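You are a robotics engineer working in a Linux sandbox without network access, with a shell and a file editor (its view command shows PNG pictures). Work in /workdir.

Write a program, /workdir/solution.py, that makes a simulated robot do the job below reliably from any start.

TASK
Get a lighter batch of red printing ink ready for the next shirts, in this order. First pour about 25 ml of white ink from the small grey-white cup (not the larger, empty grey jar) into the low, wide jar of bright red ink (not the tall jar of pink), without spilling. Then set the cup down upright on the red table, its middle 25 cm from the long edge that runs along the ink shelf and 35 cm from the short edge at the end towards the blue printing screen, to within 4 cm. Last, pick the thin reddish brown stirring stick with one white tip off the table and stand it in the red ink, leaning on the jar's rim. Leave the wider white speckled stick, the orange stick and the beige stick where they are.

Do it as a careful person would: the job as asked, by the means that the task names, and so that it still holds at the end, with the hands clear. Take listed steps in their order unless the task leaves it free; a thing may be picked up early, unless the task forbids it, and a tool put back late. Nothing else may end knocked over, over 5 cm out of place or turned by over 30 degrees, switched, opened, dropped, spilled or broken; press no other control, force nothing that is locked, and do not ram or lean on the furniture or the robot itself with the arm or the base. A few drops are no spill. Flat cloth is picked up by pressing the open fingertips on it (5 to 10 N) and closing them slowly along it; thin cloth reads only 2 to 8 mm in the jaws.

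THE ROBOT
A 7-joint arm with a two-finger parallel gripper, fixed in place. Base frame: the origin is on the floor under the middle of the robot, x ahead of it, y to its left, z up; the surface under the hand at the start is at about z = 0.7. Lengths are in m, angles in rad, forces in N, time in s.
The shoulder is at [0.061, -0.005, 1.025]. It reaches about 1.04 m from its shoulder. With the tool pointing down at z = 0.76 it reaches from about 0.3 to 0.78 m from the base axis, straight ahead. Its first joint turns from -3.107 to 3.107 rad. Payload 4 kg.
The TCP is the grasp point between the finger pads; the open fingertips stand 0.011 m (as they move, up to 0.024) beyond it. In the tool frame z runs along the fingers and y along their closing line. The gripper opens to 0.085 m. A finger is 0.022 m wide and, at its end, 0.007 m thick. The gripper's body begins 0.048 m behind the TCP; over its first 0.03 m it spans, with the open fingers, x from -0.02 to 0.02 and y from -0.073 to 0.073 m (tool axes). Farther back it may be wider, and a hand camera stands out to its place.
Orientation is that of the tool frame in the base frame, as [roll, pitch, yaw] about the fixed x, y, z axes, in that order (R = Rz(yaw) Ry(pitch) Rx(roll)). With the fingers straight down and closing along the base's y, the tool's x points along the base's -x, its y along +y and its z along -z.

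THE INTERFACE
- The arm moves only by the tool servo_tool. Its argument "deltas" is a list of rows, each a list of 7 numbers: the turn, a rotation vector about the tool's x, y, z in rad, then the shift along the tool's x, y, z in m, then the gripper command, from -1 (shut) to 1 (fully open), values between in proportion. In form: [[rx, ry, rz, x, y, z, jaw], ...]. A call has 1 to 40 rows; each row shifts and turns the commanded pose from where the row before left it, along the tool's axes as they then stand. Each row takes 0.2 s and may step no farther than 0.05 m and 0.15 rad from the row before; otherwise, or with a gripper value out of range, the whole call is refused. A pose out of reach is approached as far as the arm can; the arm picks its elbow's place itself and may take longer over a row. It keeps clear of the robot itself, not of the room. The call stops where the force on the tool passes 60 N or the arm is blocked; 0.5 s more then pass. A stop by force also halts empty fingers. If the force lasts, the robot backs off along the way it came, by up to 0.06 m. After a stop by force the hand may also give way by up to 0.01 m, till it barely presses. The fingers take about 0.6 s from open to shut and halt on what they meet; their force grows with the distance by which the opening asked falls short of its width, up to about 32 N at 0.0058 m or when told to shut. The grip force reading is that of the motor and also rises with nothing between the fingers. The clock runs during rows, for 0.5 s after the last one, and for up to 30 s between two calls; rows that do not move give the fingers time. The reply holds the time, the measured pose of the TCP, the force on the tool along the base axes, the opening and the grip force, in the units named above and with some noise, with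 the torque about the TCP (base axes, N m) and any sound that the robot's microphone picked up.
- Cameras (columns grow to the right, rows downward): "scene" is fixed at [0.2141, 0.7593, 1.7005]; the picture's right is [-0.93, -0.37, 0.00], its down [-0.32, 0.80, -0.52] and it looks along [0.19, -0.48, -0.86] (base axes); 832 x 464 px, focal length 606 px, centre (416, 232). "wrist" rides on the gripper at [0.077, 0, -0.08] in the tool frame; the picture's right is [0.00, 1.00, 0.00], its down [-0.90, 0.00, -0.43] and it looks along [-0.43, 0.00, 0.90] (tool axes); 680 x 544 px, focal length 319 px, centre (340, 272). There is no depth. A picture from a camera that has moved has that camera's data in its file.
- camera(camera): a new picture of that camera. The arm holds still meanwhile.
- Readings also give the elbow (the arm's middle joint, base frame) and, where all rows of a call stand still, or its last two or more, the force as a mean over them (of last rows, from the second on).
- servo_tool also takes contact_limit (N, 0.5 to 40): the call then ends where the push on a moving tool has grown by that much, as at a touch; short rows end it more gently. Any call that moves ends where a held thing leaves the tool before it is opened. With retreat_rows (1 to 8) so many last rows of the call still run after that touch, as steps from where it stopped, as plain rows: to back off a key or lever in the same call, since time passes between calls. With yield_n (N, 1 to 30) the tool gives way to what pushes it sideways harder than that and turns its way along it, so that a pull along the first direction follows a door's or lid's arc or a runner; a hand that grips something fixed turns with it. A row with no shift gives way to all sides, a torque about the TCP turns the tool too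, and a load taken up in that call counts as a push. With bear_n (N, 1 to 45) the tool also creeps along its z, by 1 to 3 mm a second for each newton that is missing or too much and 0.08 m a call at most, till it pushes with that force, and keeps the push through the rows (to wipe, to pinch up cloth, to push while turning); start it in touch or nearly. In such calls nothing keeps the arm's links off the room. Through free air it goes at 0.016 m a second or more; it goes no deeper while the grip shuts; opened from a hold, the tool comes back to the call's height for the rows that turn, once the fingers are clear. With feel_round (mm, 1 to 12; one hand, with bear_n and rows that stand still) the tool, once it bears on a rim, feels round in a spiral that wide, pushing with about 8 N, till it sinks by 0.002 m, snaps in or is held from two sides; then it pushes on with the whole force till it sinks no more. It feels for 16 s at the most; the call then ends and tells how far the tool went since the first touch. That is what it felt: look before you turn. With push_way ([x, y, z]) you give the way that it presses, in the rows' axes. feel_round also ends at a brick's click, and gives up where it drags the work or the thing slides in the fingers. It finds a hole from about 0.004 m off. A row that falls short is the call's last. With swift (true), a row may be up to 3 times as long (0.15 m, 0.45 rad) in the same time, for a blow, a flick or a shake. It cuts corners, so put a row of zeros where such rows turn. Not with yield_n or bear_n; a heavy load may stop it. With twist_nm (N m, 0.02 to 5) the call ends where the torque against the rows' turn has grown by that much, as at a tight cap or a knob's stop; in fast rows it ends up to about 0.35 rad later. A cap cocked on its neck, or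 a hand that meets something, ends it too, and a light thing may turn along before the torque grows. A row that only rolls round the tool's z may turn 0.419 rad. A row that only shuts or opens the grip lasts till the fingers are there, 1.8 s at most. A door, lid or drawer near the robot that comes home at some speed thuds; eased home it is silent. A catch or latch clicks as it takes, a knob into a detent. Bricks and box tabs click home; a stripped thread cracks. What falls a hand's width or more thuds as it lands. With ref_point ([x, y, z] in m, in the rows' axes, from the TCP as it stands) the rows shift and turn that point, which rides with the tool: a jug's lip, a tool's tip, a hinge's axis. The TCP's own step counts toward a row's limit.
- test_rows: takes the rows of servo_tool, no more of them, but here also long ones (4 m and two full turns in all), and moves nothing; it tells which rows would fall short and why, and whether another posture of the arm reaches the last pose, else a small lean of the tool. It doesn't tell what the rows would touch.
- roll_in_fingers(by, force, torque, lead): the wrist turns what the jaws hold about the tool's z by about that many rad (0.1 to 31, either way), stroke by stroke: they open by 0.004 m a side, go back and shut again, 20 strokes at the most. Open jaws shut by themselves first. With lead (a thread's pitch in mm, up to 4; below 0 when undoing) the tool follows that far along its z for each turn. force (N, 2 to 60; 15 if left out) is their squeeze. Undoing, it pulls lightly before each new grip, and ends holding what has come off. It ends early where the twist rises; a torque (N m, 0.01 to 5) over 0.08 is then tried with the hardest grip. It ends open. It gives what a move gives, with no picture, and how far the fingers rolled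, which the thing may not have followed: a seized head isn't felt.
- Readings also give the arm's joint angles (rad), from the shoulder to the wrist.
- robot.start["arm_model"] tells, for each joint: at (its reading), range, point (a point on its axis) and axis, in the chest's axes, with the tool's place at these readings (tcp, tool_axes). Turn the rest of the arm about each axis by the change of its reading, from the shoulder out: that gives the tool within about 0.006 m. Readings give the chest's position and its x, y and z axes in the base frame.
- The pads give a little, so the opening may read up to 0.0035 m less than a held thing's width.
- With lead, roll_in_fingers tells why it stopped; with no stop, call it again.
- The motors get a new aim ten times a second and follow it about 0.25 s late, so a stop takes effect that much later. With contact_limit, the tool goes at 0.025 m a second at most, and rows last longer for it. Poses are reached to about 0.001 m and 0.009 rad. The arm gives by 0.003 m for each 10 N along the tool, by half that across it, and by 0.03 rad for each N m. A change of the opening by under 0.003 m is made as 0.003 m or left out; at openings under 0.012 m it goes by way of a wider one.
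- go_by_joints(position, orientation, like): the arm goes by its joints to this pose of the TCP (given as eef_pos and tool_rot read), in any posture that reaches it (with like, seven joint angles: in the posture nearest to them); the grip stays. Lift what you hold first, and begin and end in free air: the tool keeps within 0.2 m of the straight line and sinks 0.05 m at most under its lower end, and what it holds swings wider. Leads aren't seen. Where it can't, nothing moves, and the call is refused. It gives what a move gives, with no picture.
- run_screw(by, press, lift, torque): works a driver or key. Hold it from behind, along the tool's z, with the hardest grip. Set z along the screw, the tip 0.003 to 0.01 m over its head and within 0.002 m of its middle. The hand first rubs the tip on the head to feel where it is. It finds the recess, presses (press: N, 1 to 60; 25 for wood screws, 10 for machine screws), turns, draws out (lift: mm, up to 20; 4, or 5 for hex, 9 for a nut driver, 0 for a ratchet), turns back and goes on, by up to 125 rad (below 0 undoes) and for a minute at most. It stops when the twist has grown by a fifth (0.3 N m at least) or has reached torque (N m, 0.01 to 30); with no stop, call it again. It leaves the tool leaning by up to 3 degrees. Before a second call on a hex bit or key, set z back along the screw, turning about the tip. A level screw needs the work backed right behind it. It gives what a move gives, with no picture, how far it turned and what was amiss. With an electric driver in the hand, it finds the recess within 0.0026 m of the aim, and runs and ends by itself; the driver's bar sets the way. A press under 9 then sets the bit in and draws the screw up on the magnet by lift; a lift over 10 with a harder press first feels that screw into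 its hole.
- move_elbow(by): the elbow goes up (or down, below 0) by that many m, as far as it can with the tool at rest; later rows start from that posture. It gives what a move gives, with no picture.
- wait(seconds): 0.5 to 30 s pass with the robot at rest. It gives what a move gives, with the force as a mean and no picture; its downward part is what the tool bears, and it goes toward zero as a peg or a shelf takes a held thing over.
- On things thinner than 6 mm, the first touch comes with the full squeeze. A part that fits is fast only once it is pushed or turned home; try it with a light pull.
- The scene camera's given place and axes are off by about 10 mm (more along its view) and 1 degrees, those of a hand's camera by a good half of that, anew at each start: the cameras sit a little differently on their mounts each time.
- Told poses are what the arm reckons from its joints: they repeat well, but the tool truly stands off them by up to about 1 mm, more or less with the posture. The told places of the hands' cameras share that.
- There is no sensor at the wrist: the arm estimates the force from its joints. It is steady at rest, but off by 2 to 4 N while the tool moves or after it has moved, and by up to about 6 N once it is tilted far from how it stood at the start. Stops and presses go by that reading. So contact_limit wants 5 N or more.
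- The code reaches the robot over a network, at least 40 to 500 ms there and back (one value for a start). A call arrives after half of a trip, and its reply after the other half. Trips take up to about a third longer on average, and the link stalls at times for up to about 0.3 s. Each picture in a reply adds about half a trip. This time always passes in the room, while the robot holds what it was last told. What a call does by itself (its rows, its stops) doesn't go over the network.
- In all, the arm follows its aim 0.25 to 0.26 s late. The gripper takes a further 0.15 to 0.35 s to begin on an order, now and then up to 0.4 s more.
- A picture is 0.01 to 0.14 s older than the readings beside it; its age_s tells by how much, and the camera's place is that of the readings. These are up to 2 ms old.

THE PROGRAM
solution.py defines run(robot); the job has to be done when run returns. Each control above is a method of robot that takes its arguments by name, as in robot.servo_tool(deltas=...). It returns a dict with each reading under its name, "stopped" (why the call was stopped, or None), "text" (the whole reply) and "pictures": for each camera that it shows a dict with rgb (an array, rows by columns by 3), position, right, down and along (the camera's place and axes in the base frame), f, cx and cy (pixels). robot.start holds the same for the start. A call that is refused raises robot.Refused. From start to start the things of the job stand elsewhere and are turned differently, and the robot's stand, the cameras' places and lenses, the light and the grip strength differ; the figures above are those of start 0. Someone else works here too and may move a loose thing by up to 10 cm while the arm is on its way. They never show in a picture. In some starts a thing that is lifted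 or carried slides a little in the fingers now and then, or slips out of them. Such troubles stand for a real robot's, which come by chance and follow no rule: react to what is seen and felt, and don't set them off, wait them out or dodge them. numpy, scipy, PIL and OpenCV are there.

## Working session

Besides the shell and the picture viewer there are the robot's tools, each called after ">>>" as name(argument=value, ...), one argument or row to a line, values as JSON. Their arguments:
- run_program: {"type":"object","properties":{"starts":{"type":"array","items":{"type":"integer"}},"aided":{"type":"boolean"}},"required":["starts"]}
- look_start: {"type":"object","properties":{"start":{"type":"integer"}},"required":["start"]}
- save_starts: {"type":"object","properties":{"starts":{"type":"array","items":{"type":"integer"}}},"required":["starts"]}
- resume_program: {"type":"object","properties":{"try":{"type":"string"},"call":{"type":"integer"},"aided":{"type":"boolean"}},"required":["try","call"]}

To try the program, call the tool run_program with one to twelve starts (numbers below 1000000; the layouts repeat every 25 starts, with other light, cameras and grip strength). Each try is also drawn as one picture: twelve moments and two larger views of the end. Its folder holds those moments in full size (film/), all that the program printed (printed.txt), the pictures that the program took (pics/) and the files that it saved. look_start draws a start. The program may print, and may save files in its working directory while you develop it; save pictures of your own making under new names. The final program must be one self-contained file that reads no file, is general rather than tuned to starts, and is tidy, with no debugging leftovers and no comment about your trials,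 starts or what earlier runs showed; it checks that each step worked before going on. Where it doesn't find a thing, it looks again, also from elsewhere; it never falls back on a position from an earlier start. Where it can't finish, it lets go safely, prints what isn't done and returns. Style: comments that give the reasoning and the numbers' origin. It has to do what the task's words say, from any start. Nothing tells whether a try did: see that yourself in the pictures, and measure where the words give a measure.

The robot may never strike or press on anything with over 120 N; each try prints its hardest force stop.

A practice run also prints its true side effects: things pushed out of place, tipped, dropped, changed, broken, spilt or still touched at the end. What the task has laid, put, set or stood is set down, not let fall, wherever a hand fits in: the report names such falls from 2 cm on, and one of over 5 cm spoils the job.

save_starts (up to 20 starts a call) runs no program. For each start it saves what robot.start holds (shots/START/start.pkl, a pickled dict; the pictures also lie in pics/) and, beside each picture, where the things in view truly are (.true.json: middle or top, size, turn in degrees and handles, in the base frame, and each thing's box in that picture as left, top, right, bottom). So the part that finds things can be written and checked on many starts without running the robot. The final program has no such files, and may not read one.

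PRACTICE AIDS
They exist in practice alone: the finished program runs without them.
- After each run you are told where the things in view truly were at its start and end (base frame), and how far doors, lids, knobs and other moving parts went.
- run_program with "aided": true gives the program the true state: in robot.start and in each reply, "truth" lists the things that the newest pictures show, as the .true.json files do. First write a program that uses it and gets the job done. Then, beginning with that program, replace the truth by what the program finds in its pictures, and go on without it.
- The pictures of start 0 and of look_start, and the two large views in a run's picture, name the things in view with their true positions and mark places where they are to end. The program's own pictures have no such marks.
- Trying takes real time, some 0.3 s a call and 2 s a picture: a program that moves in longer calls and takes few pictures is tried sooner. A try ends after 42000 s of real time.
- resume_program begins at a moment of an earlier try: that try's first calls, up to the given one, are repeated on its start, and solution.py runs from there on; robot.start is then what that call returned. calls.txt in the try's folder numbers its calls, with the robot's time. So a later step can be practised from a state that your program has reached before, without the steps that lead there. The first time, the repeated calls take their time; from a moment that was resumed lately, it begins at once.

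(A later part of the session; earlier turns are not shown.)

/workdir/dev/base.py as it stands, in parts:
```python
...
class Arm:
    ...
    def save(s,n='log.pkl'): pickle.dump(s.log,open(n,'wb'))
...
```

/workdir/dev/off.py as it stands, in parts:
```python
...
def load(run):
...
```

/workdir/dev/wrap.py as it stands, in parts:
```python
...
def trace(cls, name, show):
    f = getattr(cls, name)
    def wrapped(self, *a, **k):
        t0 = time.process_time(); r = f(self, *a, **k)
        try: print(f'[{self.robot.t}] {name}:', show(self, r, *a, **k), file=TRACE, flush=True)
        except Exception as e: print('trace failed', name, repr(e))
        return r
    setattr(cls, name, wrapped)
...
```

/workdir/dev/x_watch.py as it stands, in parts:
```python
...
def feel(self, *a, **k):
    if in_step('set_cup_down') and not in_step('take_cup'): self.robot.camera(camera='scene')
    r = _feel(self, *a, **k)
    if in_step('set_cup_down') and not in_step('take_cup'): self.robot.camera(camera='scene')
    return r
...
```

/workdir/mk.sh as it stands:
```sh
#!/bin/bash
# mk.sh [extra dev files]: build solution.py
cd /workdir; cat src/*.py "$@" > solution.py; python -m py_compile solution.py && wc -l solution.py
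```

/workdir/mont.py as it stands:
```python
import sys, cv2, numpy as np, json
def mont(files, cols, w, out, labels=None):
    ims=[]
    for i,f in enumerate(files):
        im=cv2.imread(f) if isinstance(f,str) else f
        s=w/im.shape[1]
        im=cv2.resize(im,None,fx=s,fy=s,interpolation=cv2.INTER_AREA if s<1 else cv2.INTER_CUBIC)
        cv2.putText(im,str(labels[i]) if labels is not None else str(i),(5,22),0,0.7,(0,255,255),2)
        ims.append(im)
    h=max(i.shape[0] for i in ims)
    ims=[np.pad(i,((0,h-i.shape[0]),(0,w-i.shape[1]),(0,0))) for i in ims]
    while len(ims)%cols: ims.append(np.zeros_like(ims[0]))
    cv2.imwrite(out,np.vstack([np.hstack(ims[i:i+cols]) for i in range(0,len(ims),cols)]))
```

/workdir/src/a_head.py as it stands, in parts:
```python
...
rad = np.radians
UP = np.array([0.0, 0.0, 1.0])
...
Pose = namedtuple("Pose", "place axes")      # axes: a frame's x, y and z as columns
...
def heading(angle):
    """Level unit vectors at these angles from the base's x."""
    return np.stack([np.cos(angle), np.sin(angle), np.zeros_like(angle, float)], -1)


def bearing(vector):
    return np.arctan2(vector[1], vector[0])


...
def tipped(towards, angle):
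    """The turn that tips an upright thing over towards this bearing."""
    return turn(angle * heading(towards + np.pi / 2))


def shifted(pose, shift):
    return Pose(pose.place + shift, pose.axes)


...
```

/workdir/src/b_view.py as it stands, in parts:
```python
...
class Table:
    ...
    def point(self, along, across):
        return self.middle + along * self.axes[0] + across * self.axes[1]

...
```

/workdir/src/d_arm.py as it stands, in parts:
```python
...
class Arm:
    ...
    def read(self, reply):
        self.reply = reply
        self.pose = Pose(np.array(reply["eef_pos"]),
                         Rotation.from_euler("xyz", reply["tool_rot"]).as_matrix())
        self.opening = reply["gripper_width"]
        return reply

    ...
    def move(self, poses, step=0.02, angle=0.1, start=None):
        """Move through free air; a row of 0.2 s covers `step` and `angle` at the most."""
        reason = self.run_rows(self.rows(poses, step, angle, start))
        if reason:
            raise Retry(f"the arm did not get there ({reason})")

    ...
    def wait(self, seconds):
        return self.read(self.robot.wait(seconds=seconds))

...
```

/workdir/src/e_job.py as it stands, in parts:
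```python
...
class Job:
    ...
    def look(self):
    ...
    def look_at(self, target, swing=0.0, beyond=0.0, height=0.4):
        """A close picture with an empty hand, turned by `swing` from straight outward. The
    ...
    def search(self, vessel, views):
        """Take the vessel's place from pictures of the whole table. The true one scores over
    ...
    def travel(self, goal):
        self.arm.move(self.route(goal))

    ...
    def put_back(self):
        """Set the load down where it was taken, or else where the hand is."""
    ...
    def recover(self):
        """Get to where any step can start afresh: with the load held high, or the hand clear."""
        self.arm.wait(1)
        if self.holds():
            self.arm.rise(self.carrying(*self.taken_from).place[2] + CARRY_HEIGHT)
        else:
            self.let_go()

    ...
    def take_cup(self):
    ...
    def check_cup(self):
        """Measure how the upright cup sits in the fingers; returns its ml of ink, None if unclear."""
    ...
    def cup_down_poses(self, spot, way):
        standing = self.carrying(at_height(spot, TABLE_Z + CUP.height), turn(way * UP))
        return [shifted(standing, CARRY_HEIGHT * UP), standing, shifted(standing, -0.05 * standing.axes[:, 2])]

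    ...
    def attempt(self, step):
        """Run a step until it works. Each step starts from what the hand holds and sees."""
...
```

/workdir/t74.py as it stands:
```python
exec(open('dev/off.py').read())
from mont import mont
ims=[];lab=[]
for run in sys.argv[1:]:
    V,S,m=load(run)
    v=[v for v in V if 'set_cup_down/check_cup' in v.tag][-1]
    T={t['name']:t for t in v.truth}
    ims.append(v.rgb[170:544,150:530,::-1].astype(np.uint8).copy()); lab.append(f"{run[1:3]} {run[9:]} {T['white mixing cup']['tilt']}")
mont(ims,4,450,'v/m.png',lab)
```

View /workdir/v/m.png

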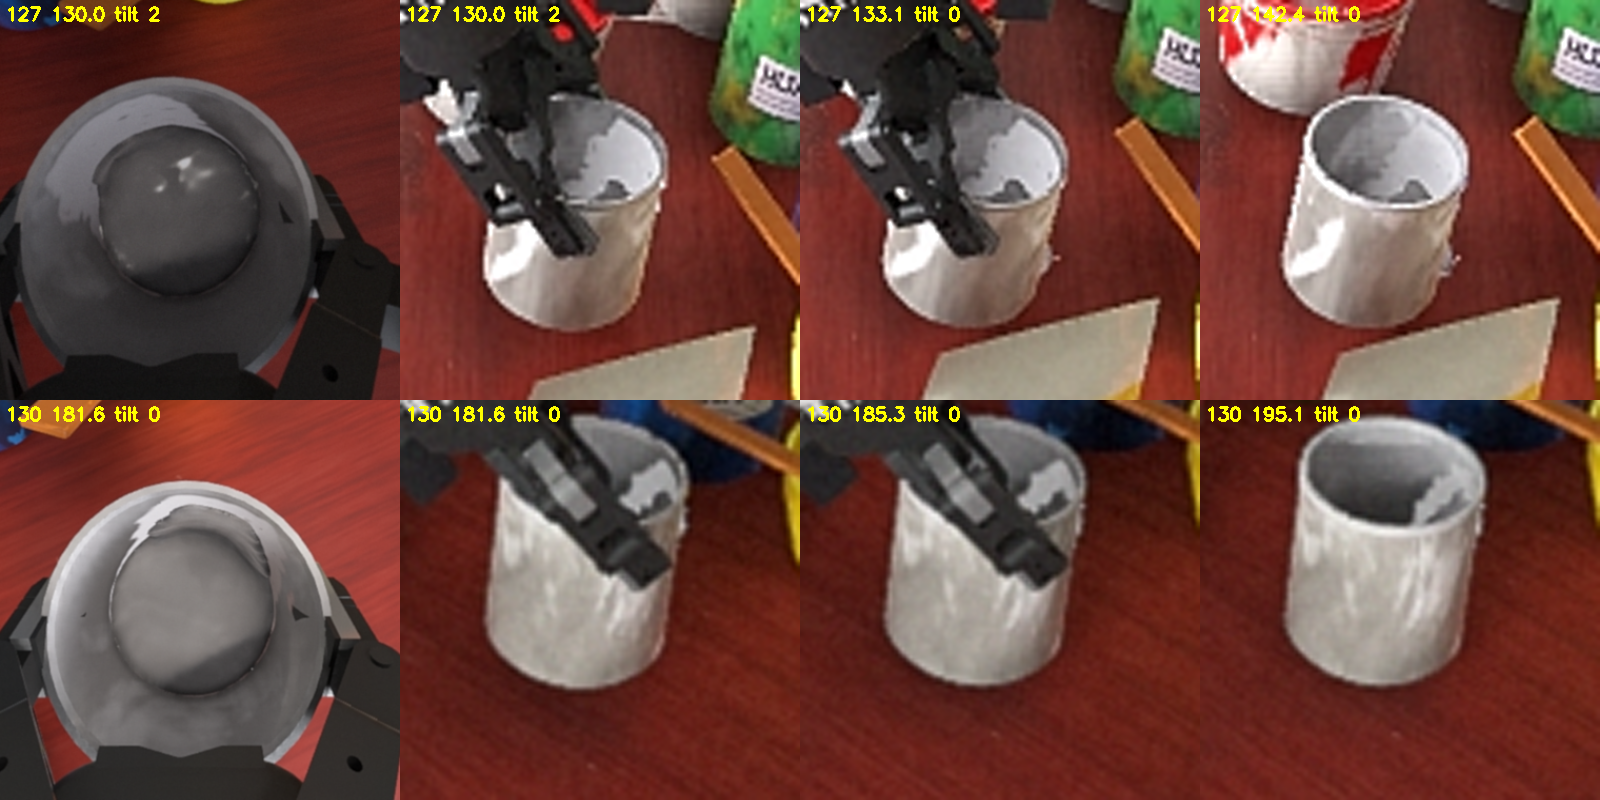

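```bash
cd /workdir && cat > dev/x_slide.py <<'EOF'

def _run(robot):
    job = Job(robot); arm = job.arm
    job.attempt(job.survey)
    t = job.table; end = np.sign((job.spot - t.middle) @ t.axes[0])
    spots = [t.point(end * a, b) for a, b in ((0.12, -0.2), (0.12, -0.09), (0.35, -0.2), (0.35, -0.09), (0.46, -0.2), (0.235, 0.02))]
    for (pause, slide), spot in zip(CASES, spots):
        for _ in range(3):
            try:
                if not job.load: job.take_cup()
                way = bearing(spot)
                above, flat, _ = job.cup_down_poses(spot, way)
                job.travel(above); job.check_cup() if spot is spots[0] else None
                above, flat, _ = job.cup_down_poses(spot, way)
                arm.move([Pose(flat.place + 0.05 * UP, tipped(way, rad(50)) @ flat.axes)]); arm.wait(2)
                arm.move([shifted(flat, 0.02 * UP)])
                if pause: arm.wait(pause)
                arm.look()
                arm.feel([shifted(flat, 0.01 * UP), shifted(flat, -0.012 * UP)], 6, 0.003)
                arm.move([shifted(arm.pose, slide * heading(way + np.pi / 2))])
                arm.wait(2)
                robot.camera(camera='scene')
                arm.move([above], step=0.01)
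                print(pause, slide, np.round(spot, 2), end='; ')
                break
            except Retry as e:
                print(e); job.recover()
    job.put_back()
    job.look_at(np.mean(spots, 0), height=0.45)
    robot.camera(camera='scene')
EOF
cat > dev/y_a.py <<'EOF'
CASES = [(0, 0), (0, 0.006), (20, 0.006), (5, 0.006), (0, 0.003), (20, -0.006)]
EOF
./mk.sh dev/wrap.py dev/x_slide.py dev/y_a.py; grep -E 'reseat|drain|check_cup|pour' runs/027_start159/trace.txt | cut -c1-170 | head -40
```

```text
1534 solution.py
[84.7] check_cup: ('hold', [0.1, -0.6, -19.5], 'ml', 127.7, 'w', 0.078, 24.7, ([-1.5, 0.5, -0.7], 0))
[87.8] check_cup: ('hold', [0.0, -0.5, -20.0], 'ml', 127.3, 'w', 0.078, 24.4, ([-1.6, 0.5, -0.9], 0))
[87.8] choose: ('pour', [-3, -20], 'az', 50, 'room', 29.5, 'stretch', 0.0)
[90.6] check_cup: ('hold', [0.3, -0.5, -19.5], 'ml', 127.5, 'w', 0.078, 24.5, ([-2.0, 0.3, -0.8], 0))
   match 0.97[94.1] reseat_tipped_cup: ('paste', 'tilt', 52.84, 'true', 53, [1.1, -0.5, -16.3], 0.0772)
   match 0.94[96.1] reseat_tipped_cup: ('paste', 'tilt', 77.09, 'true', 77, [0.8, -0.1, -16.0], 0.0772)
   match 0.95[97.6] reseat_tipped_cup: ('paste', 'tilt', 76.1, 'true', 77, [1.6, -0.4, -15.3], 0.0772)
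   match 0.88[99.4] reseat_tipped_cup: ('paste', 'tilt', 78.45, 'true', 79, [1.2, -0.2, -15.5], 0.0772)
   white 3[125.0] drain: (np.False_, 'aim', 78.65, 'fill', 127.3)
[125.0] reseat_tipped_cup: ('runny', 'tilt', 20.04, 'true', 21, [1.8, -0.0, -16.0], 0.0772)
[128.9] choose: ('pour', [-3, -20], 'az', 50, 'room', 27.7, 'stretch', 0.0)
[131.3] check_cup: ('hold', [1.5, -0.6, -16.5], 'ml', None, 'w', 0.0772, 23.5, ([-1.5, 0.2, 0.1], 0))
   match 0.97[134.7] reseat_tipped_cup: ('paste', 'tilt', 54.17, 'true', 56, [1.3, -0.3, -15.5], 0.0772)
   match 0.98[136.6] reseat_tipped_cup: ('paste', 'tilt', 79.26, 'true', 81, [1.3, -0.2, -15.3], 0.0772)
   match 0.99[138.1] reseat_tipped_cup: ('paste', 'tilt', 80.65, 'true', 82, [0.9, 0.1, -16.0], 0.0772)
   match 0.97[139.8] reseat_tipped_cup: ('paste', 'tilt', 80.98, 'true', 83, [1.7, -0.1, -16.0], 0.0772)
   white 0[165.5] drain: (np.False_, 'aim', 80.8, 'fill', 127.3)
[165.5] reseat_tipped_cup: ('runny', 'tilt', 21.62, 'true', 22, [1.9, -0.3, -16.0], 0.0772)
[169.9] choose: ('pour', [-3, -20], 'az', 50, 'room', 27.8, 'stretch', 0.0)
[172.4] check_cup: ('hold', [1.5, -0.6, -16.6], 'ml', None, 'w', 0.0772, 23.3, ([-0.9, 0.4, 0.3], 0))
   match 0.97[175.7] reseat_tipped_cup: ('paste', 'tilt', 43.56, 'true', 45, [2.6, 0.1, -13.1], 0.0772)
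   match 0.92[178.3] reseat_tipped_cup: ('paste', 'tilt', 81.13, 'true', 83, [2.6, -0.4, -12.8], 0.0772)
   match 0.88[179.8] reseat_tipped_cup: ('paste', 'tilt', 83.09, 'true', 85, [3.2, -0.6, -12.4], 0.0772)
   match 0.9[181.5] reseat_tipped_cup: ('paste', 'tilt', 83.02, 'true', 85, [3.0, -0.4, -12.8], 0.0772)
   white 1[207.3] drain: (np.False_, 'aim', 82.96, 'fill', 127.3)
[207.3] reseat_tipped_cup: ('runny', 'tilt', 21.66, 'true', 22, [3.6, -0.7, -12.5], 0.0772)
[217.4] stop in pour/put_back/feel/feel: stopped in row 12: the force on the tool changed by as much  [0.3479, 0.5646, 0.7849]
[243.8] check_cup: ('hold', [-0.5, -0.6, -20.4], 'ml', None, 'w', 0.0776, 25.0, ([-2.0, 0.1, -0.7], 0))
[247.2] check_cup: ('hold', [-0.5, -0.8, -20.4], 'ml', None, 'w', 0.0776, 24.5, ([-1.8, 0.4, -0.4], 1))
[247.2] choose: ('pour', [-3, -20], 'az', 50, 'room', 30.4, 'stretch', 0.0)
[249.9] check_cup: ('hold', [-0.5, -0.7, -20.6], 'ml', None, 'w', 0.0776, 25.2, ([-1.5, 0.7, 0.0], 0))
   match 0.97[253.2] reseat_tipped_cup: ('paste', 'tilt', 51.16, 'true', 54, [-0.8, -0.4, -17.9], 0.0772)
   match 0.98[255.3] reseat_tipped_cup: ('paste', 'tilt', 84.05, 'true', 87, [-1.3, 0.3, -16.9], 0.0772)
   match 0.99[257.2] reseat_tipped_cup: ('paste', 'tilt', 82.09, 'true', 86, [-0.6, 0.0, -16.6], 0.0772)
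   match 0.92[258.9] reseat_tipped_cup: ('paste', 'tilt', 85.11, 'true', 89, [-0.8, -0.3, -16.7], 0.0772)
   white 1[284.5] drain: (np.False_, 'aim', 85.12, 'fill', 127.3)
[284.5] reseat_tipped_cup: ('runny', 'tilt', 23.42, 'true', 24, [0.1, -0.7, -16.9], 0.0772)
[289.0] choose: ('pour', [-3, -20], 'az', 50, 'room', 29.9, 'stretch', 0.0)
[291.4] check_cup: ('hold', [0.6, -0.6, -13.2], 'ml', None, 'w', 0.0772, 24.4, ([-2.0, 0.7, -0.1], 1))
   match 0.96[294.8] reseat_tipped_cup: ('runny', 'tilt', 54.79, 'true', 54, [0.4, -0.5, -12.2], 0.0772)
```

>>> run_program(
  starts=[127,130],
  aided=true,
)

```text
start 127: the program ran to its end; ended at 269 s after 119 calls; force stops 0; side effects: none; picture: runs/028_start127/film.png
truly, at the start (base frame, m): white mixing cup middle [0.414, 0.419, 0.747], turned 52.0 degrees; red ink jar middle [0.624, 0.405, 0.743], turned -70.0 degrees; folding table top [0.58, 0.297, 0.7], turned -45.0 degrees; stirring stick middle [0.652, 0.073, 0.702], turned -45.0 degrees; sponge middle [0.274, 0.394, 0.718]; paper sheet middle [0.292, 0.394, 0.7], its own corners [[0.202, 0.314, 0.7], [0.352, 0.29, 0.7], [0.381, 0.474, 0.7], [0.231, 0.498, 0.7]], 100% lying open
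truly, at the end (base frame, m): white mixing cup middle [0.681, 0.279, 0.747], turned 31.0 degrees; red ink jar middle [0.624, 0.405, 0.743], turned -70.0 degrees; folding table top [0.58, 0.297, 0.7], turned -45.0 degrees; stirring stick middle [0.652, 0.073, 0.702], turned -45.0 degrees; red jar top [0.624, 0.405, 0.704], turned -70.0 degrees; oil pouch middle [0.915, 0.163, 0.802], turned -45.0 degrees
0 0 [0.49 0.23 0.7 ]; 0 0.006 [0.56 0.3  0.7 ]; 20 0.006 [0.65 0.06 0.7 ]; the arm did not get there (out of reach)
the arm did not get there (out of reach)
the arm did not get there (out of reach)
0 0.003 [ 0.72 -0.02  0.7 ]; the arm did not get there (out of reach)
the arm did not get there (out of reach)
the arm did not get there (out of reach)
end at 268.9 calls 118 low elbow 1.07

start 130: the program ran to its end; ended at 351 s after 125 calls; force stops 0; side effects: none; picture: runs/028_start130/film.png
truly, at the start (base frame, m): white mixing cup middle [0.268, 0.329, 0.747], turned -146.0 degrees; red ink jar middle [0.447, 0.422, 0.743], turned 35.0 degrees; folding table top [0.403, 0.333, 0.7], turned -45.0 degrees; stirring stick middle [0.475, 0.108, 0.702], turned -45.0 degrees; sponge middle [0.097, 0.429, 0.718]; paper sheet middle [0.115, 0.429, 0.7], its own corners [[0.026, 0.349, 0.7], [0.176, 0.326, 0.7], [0.205, 0.509, 0.7], [0.055, 0.533, 0.7]], 100% lying open; open mixing tub middle [0.01, 0.612, 0.748], turned -45.0 degrees; flat stick middle [-0.074, 0.588, 0.702], turned 46.0 degrees; empty grey jar middle [0.267, 0.713, 0.766], turned -45.0 degrees
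truly, at the end (base frame, m): white mixing cup middle [0.266, 0.329, 0.747], turned -135.0 degrees; red ink jar middle [0.447, 0.422, 0.743], turned 35.0 degrees; folding table top [0.403, 0.333, 0.7], turned -45.0 degrees; stirring stick middle [0.475, 0.108, 0.702], turned -45.0 degrees; red jar top [0.447, 0.422, 0.704], turned 35.0 degrees; oil pouch middle [0.739, 0.198, 0.802], turned -45.0 degrees; stirring stick middle [0.704, 0.413, 0.757], turned -86.0 degrees
the arm did not get there (out of reach)
the arm did not get there (out of reach)
the arm did not get there (out of reach)
0 0.006 [0.39 0.34 0.7 ]; the arm did not get there (out of reach)
the arm did not get there (out of reach)
the arm did not get there (out of reach)
5 0.006 [0.55 0.18 0.7 ]; 0 0.003 [0.55 0.02 0.7 ]; 20 -0.006 [0.55 0.34 0.7 ]; end at 350.2 calls 125 low elbow 1.0428
```

```bash
cd /workdir && python - <<'EOF'
from PIL import Image
import glob
m=Image.new('RGB',(1664,464+544))
for i,r in enumerate(('028_start127','028_start130')):
    m.paste(Image.open(sorted(glob.glob(f'/workdir/runs/{r}/pics/*scene.png'))[-1]),(832*i,0))
    m.paste(Image.open(sorted(glob.glob(f'/workdir/runs/{r}/pics/*wrist.png'))[-1]),(832*i,464))
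m.save('/workdir/v/m.png')
EOF
cat > t80.py <<'EOF'
exec(open('dev/off.py').read())
from mont import mont
ims=[];lab=[]
run=sys.argv[1]; V,S,m=load(run)
for v in V:
    if any(k in v.tag for k in sys.argv[3:]) and v.read['t']<float(sys.argv[2]):
        ims.append(v.rgb[:,100:580,::-1].astype(np.uint8).copy()); lab.append(f"{v.read['t']} {v.tag[-24:]}")
mont(ims,5,380,'v/n.png',lab)
EOF
python t80.py 027_start159 170 drain reach_jar/confirm watch
```

```text
(no output)
```

View /workdir/v/m.png

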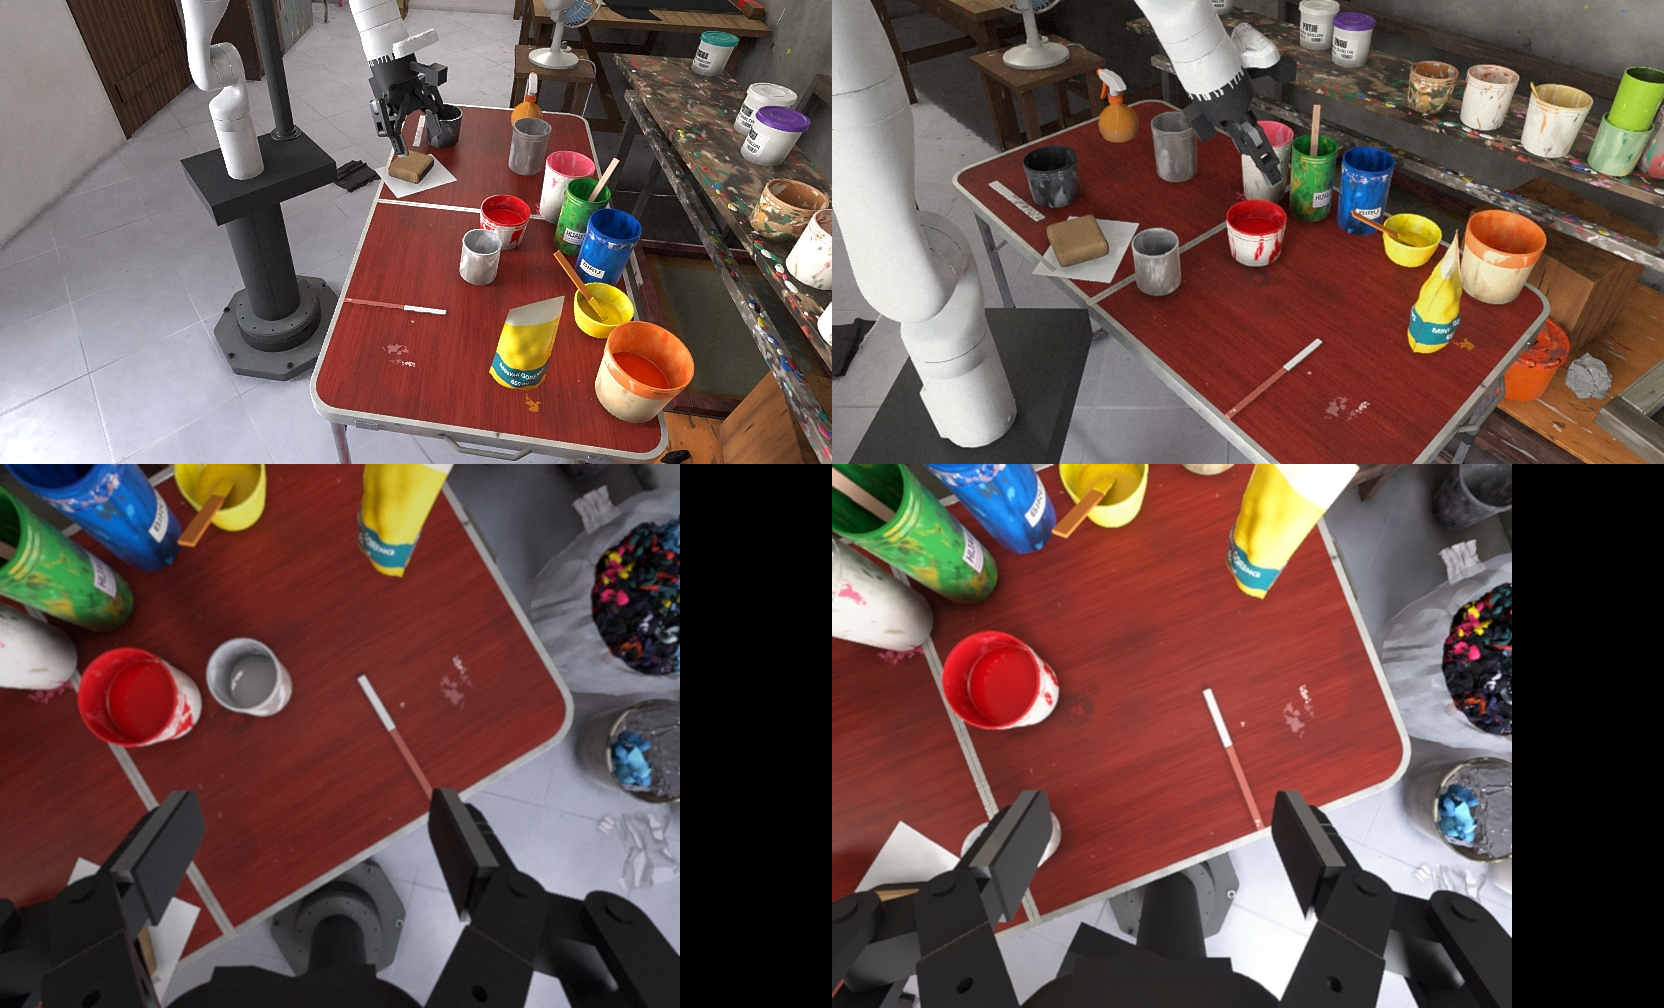

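View /workdir/v/n.png

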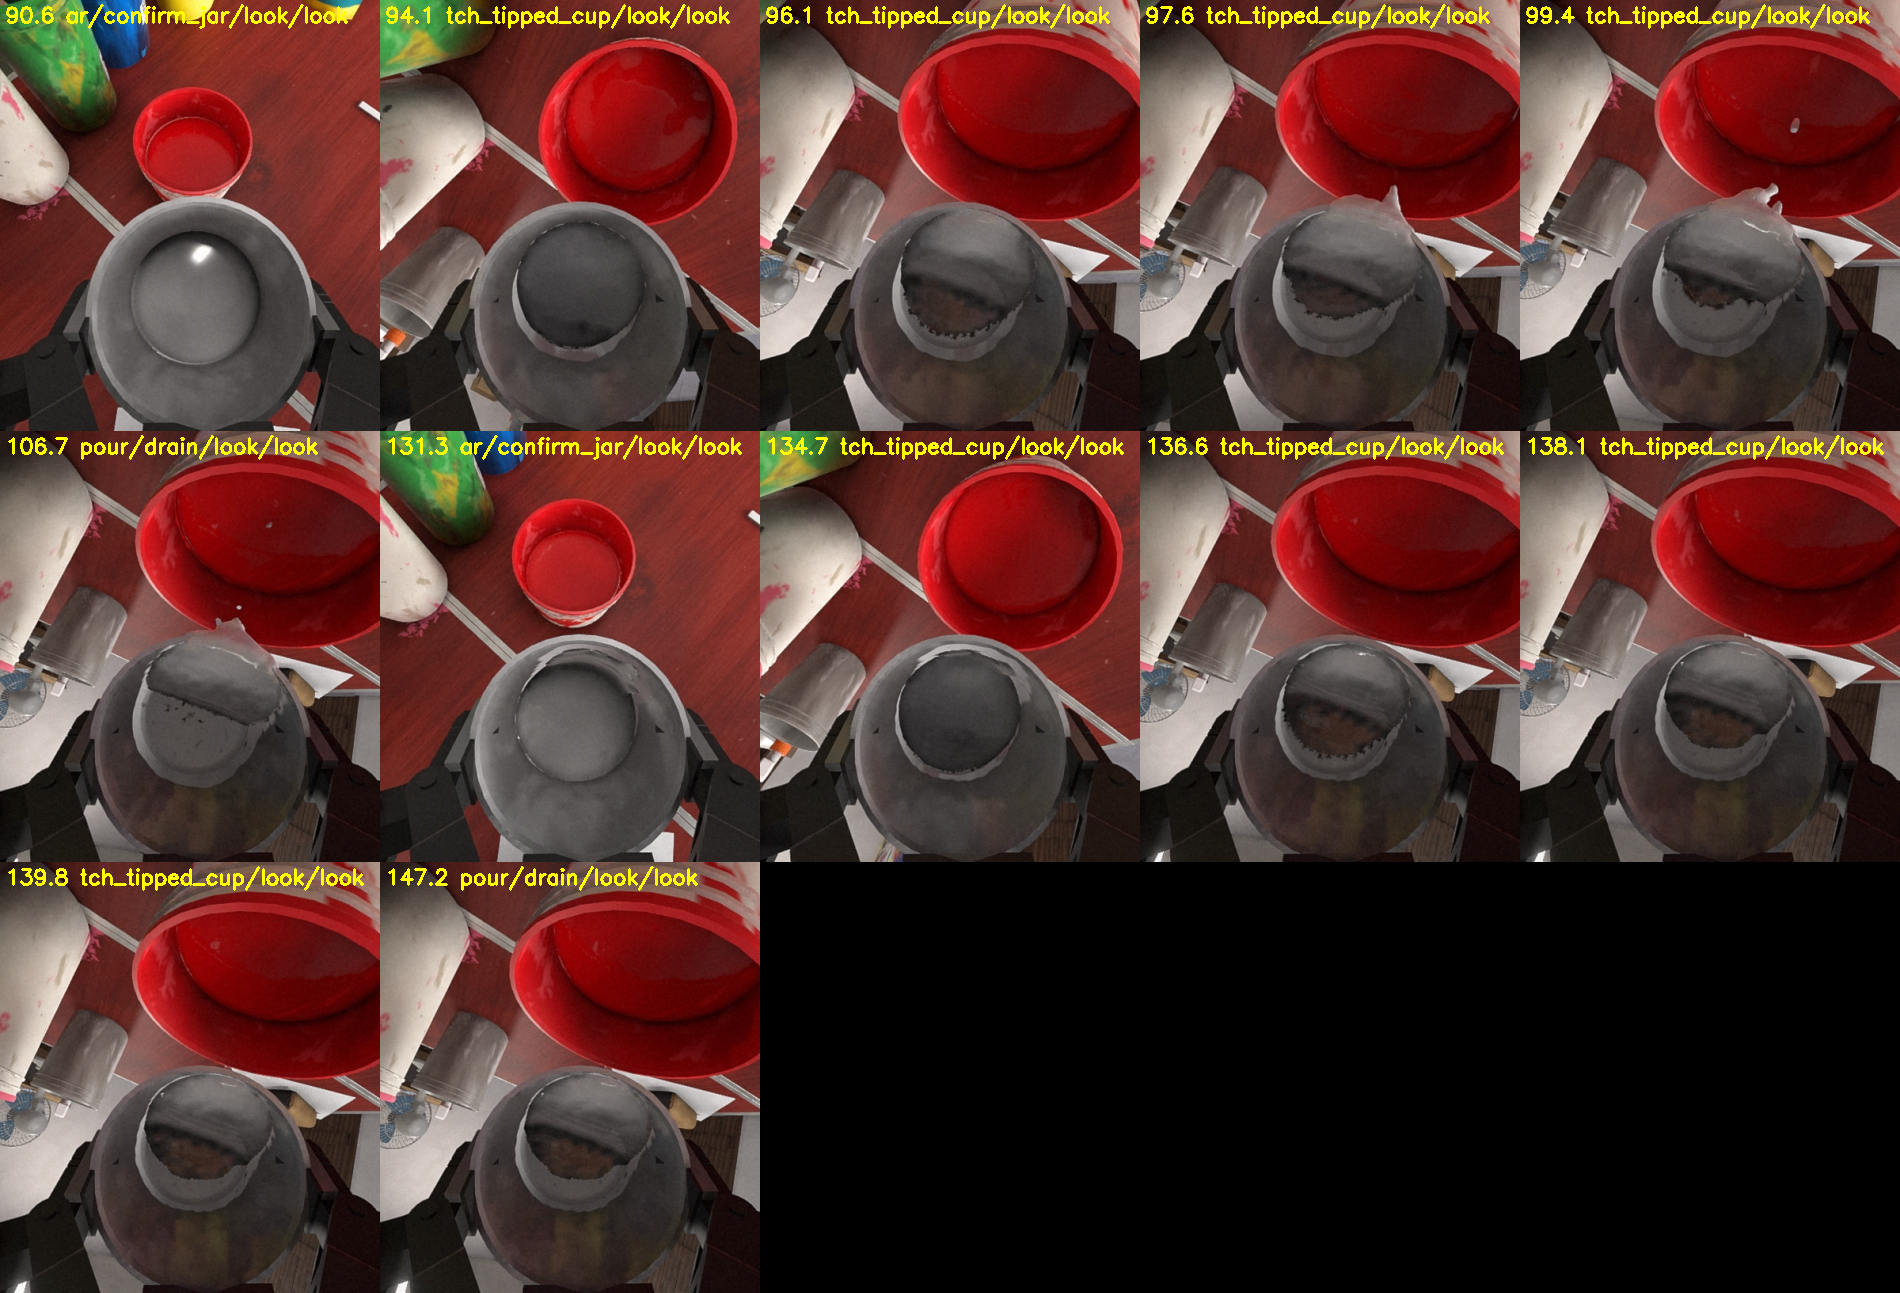

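```bash
cd /workdir && cat > t81.py <<'EOF'
exec(open('dev/off.py').read())
from mont import mont
ims=[];lab=[]
for run in sys.argv[1:]:
    V,S,m=load(run)
    i=[k for k,v in enumerate(V) if 'drain/look' in v.tag][0]
    for v in V[i-2:i+3]:
        ims.append((255*(v.rgb[60:400,160:520,::-1]/255)**0.75).astype(np.uint8).copy()); lab.append(f"{run[1:3]} {run[9:]} {v.read['t']}")
mont(ims,5,360,'v/m.png',lab)
EOF
python t81.py 027_start127 023_start127 027_start152 022_start130
```

```text
(no output)
```

View /workdir/v/m.png

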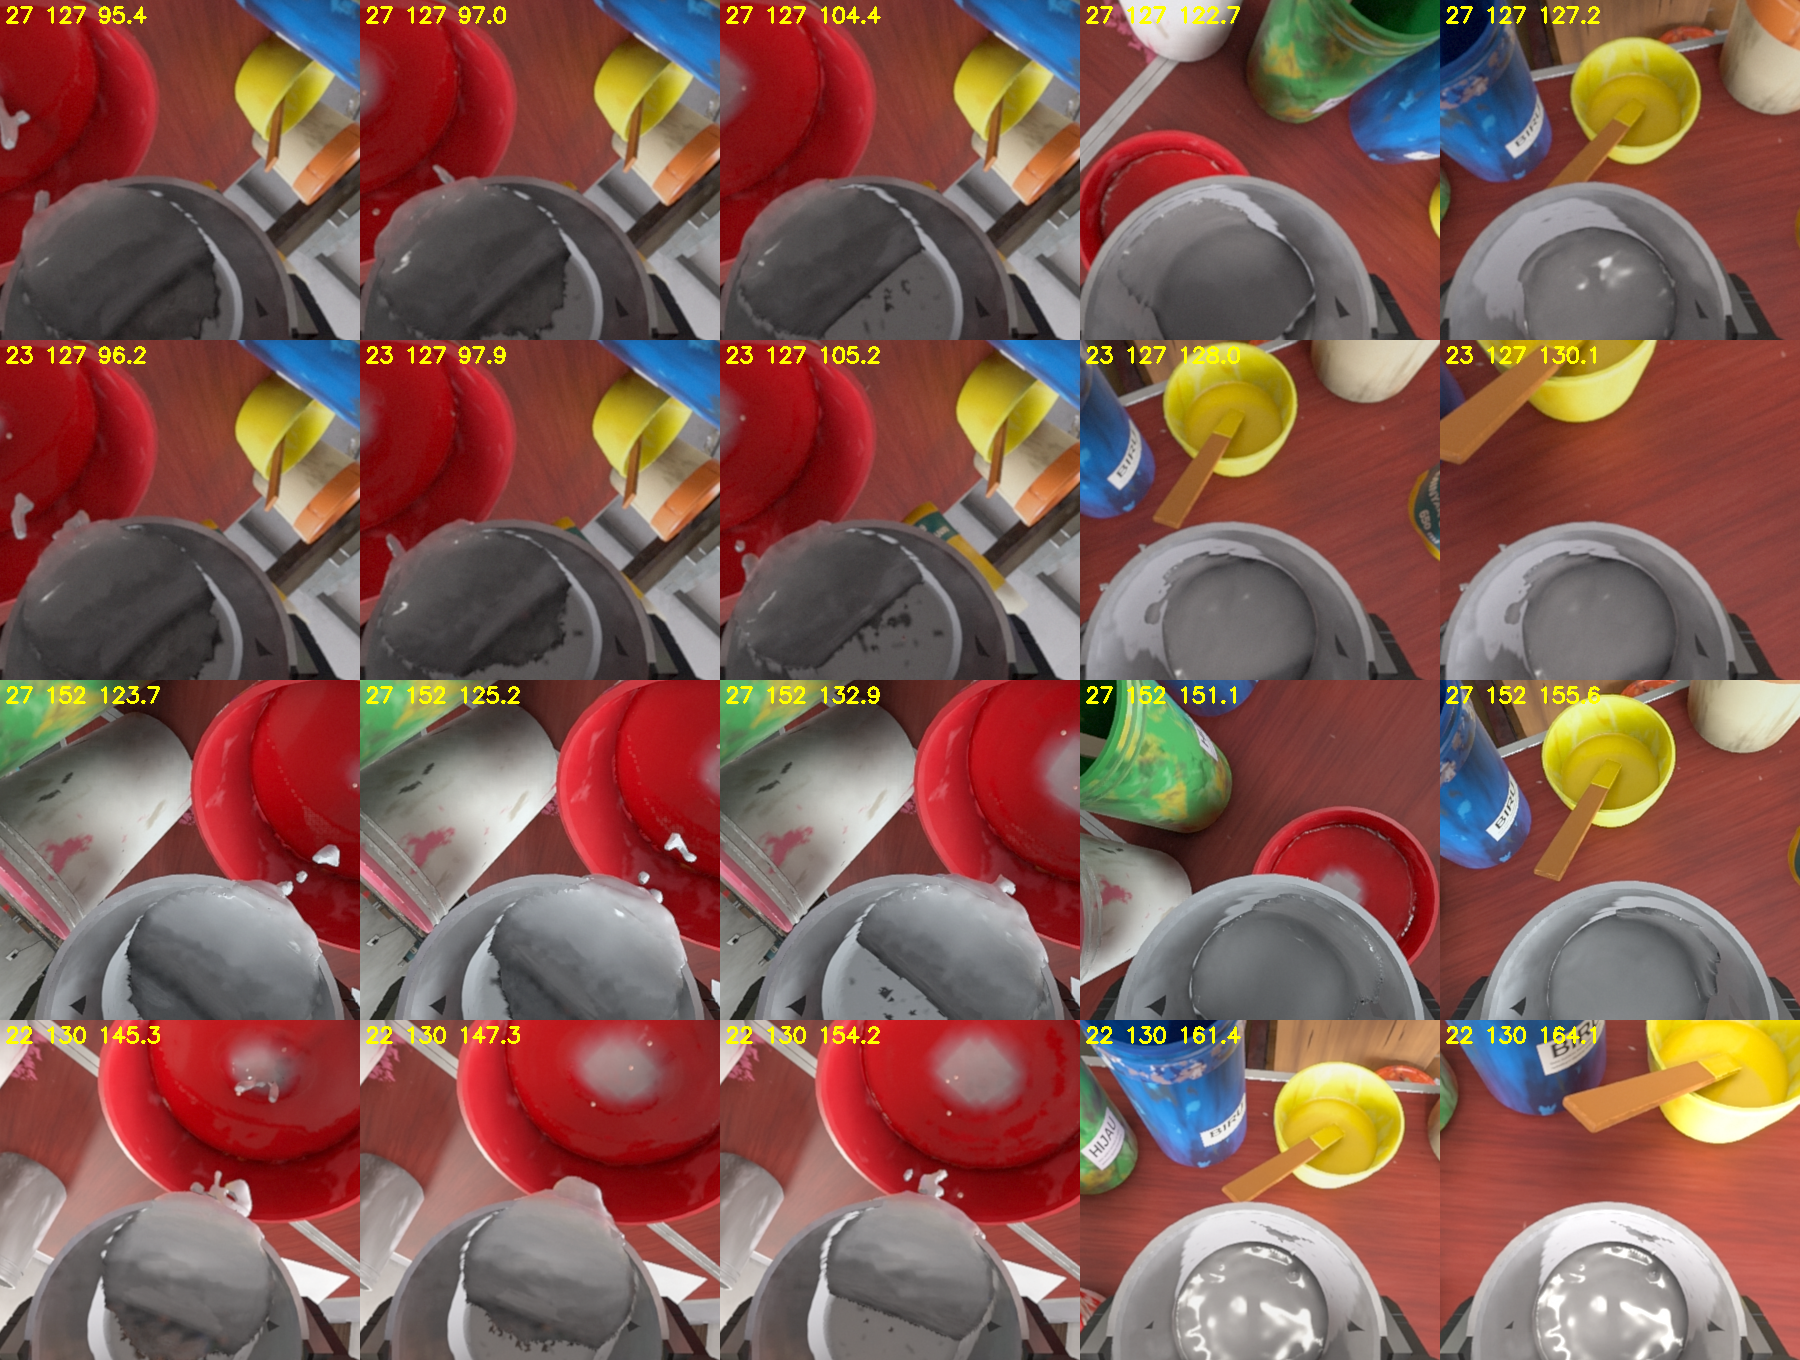

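```bash
cd /workdir && cat > t82.py <<'EOF'
import sys,glob,re,numpy as np
for f in sorted(glob.glob('runs/02[1237]_*/trace.txt')):
    last=None; out=[]; phase='pre'
    for l in open(f):
        if 'drain:' in l: phase='post'
        if 'left the tool' in l and ('cup' in l.split(':')[0] or 'pour' in l.split(':')[0]): out.append('DROP '+phase+' '+l.split()[0]); last=None
        m=re.search(r"\[([\d.]+)\] check_cup: \('hold', (\[.*?\]), 'ml', (\w+\.?\d*)",l) or re.search(r"\[([\d.]+)\] \w+_tipped_cup: .*?(\[.*?\])()",l)
        if m:
            h=np.array(eval(m[2]))
            if last is not None and h[2]-last[2]>1.25: out.append(f"{phase}{'T' if 'tipped' in l else ''} {m[1]} dz{h[2]-last[2]:.1f} ml{m[3]}")
            last=h
    if out: print(f.split('/')[1],out)
EOF
python t82.py; ls runs/027_start127/film; python - <<'EOF'
from PIL import Image
a=Image.open('/workdir/runs/023_start127/film/08_130s.png'); a.resize((1280,800),Image.BICUBIC).save('/workdir/v/m.png')
EOF
```

```text
021_start107 ['pre 116.9 dz1.7 mlNone', 'pre 126.2 dz3.4 mlNone', 'preT 130.6 dz6.7 ml', 'pre 140.8 dz5.1 mlNone', 'DROP pre [181.3]']
021_start109 ['preT 102.8 dz3.3 ml']
021_start110 ['preT 109.9 dz2.1 ml', 'preT 146.9 dz1.3 ml', 'pre 187.7 dz3.8 mlNone', 'pre 206.9 dz2.4 mlNone']
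021_start53 ['preT 111.0 dz1.5 ml']
022_start107 ['pre 86.5 dz1.3 ml141.4', 'preT 92.1 dz1.3 ml']
022_start127 ['post 112.0 dz3.4 mlNone']
022_start130 ['DROP pre [95.5]', 'post 161.4 dz1.8 mlNone']
022_start131 ['post 142.0 dz7.0 mlNone']
023_start107 ['preT 92.2 dz1.3 ml']
023_start108 ['preT 108.2 dz1.4 ml']
023_start110 ['preT 107.0 dz1.5 ml']
023_start127 ['post 128.0 dz1.3 mlNone']
023_start135 ['preT 103.5 dz1.3 ml']
027_start127 ['post 127.2 dz3.6 mlNone']
027_start130 ['DROP pre [96.0]', 'preT 141.9 dz2.4 ml']
027_start134 ['DROP pre [90.4]']
027_start152 ['DROP pre [85.6]', 'post 155.6 dz3.0 mlNone']
027_start159 ['preT 94.1 dz3.2 ml', 'postT 175.7 dz3.5 ml', 'postT 253.2 dz2.7 ml', 'post 291.4 dz3.7 mlNone', 'postT 343.7 dz6.9 ml', 'postT 389.5 dz1.8 ml', 'postT 468.1 dz1.5 ml']
027_start161 ['preT 114.0 dz2.3 ml']
00_0s.png
01_22s.png
02_43s.png
03_68s.png
04_89s.png
05_123s.png
06_133s.png
07_151s.png
08_179s.png
09_224s.png
10_264s.png
11_308s.png
```

```bash
cd /workdir && python t70.py 022_start131 021_start111 022_start127 027_start152; cp v/m.png v/n.png; python t74.py 022_start131 021_start111 022_start127 027_start152; python - <<'EOF'
from PIL import Image
a=Image.open('/workdir/v/n.png'); b=Image.open('/workdir/v/m.png')
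a=a.resize((a.width*3//4,a.height*3//4))
m=Image.new('RGB',(1500,1200)); m.paste(a,(0,0))
for i in range(4): m.paste(b.crop((450*i,0,450*i+450,443)).resize((300,300)),(1200,300*i))
m.save('/workdir/v/m.png')
EOF
```

```text
(no output)
```

View /workdir/v/m.png

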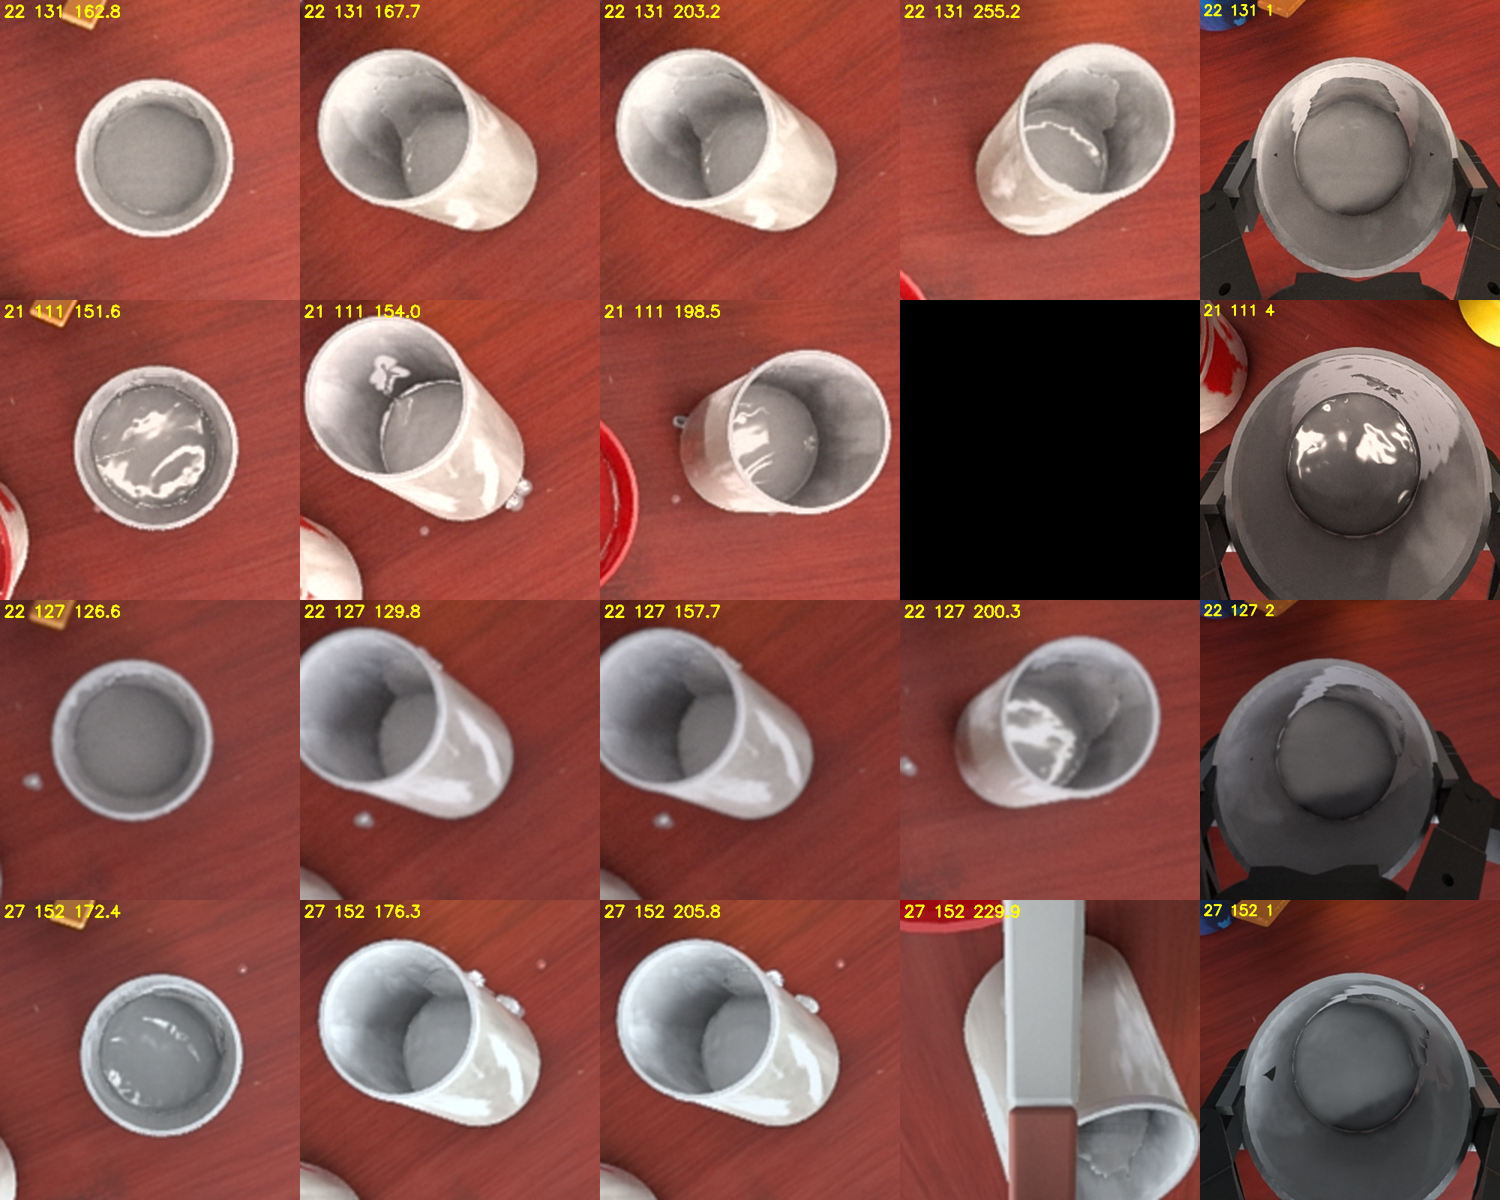

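```bash
cd /workdir && cat > t83.py <<'EOF'
import sys, pickle, glob, numpy as np
for f in sorted(glob.glob('runs/02[1237]_*/log.pkl')):
    log=[(t,d) for t,d in pickle.load(open(f,'rb')) if 'eef_pos' in d]
    idx=[i for i,(tag,d) in enumerate(log) if 'set_cup_down/travel' in tag]
    if not idx: continue
    i=idx[0]; run=f.split('/')[1]
    def ex(k): 
        d=log[k][1]; return round(d['t']-log[k-1][1]['t']-0.2*len(d['call'][1]['deltas'])-0.5,1)
    J=[np.round(log[k][1]['joint angles'],1).tolist()[2:] for k in (i-2,i-1,i)]
    print(run[1:3],run[9:].ljust(3),'*' if run in('021_start111','022_start130','023_start127','027_start127') else ' ',ex(i-1),ex(i),ex(i+1),*J)
EOF
python t83.py
```

```text
Traceback (most recent call last):
  File "/workdir/t83.py", line 10, in <module>
    print(run[1:3],run[9:].ljust(3),'*' if run in('021_start111','022_start130','023_start127','027_start127') else ' ',ex(i-1),ex(i),ex(i+1),*J)
                                                                                                                        ~~^^^^^
  File "/workdir/t83.py", line 8, in ex
    d=log[k][1]; return round(d['t']-log[k-1][1]['t']-0.2*len(d['call'][1]['deltas'])-0.5,1)
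                                                              ~~~~~~~~~~~~^^^^^^^^^^
KeyError: 'deltas'
```

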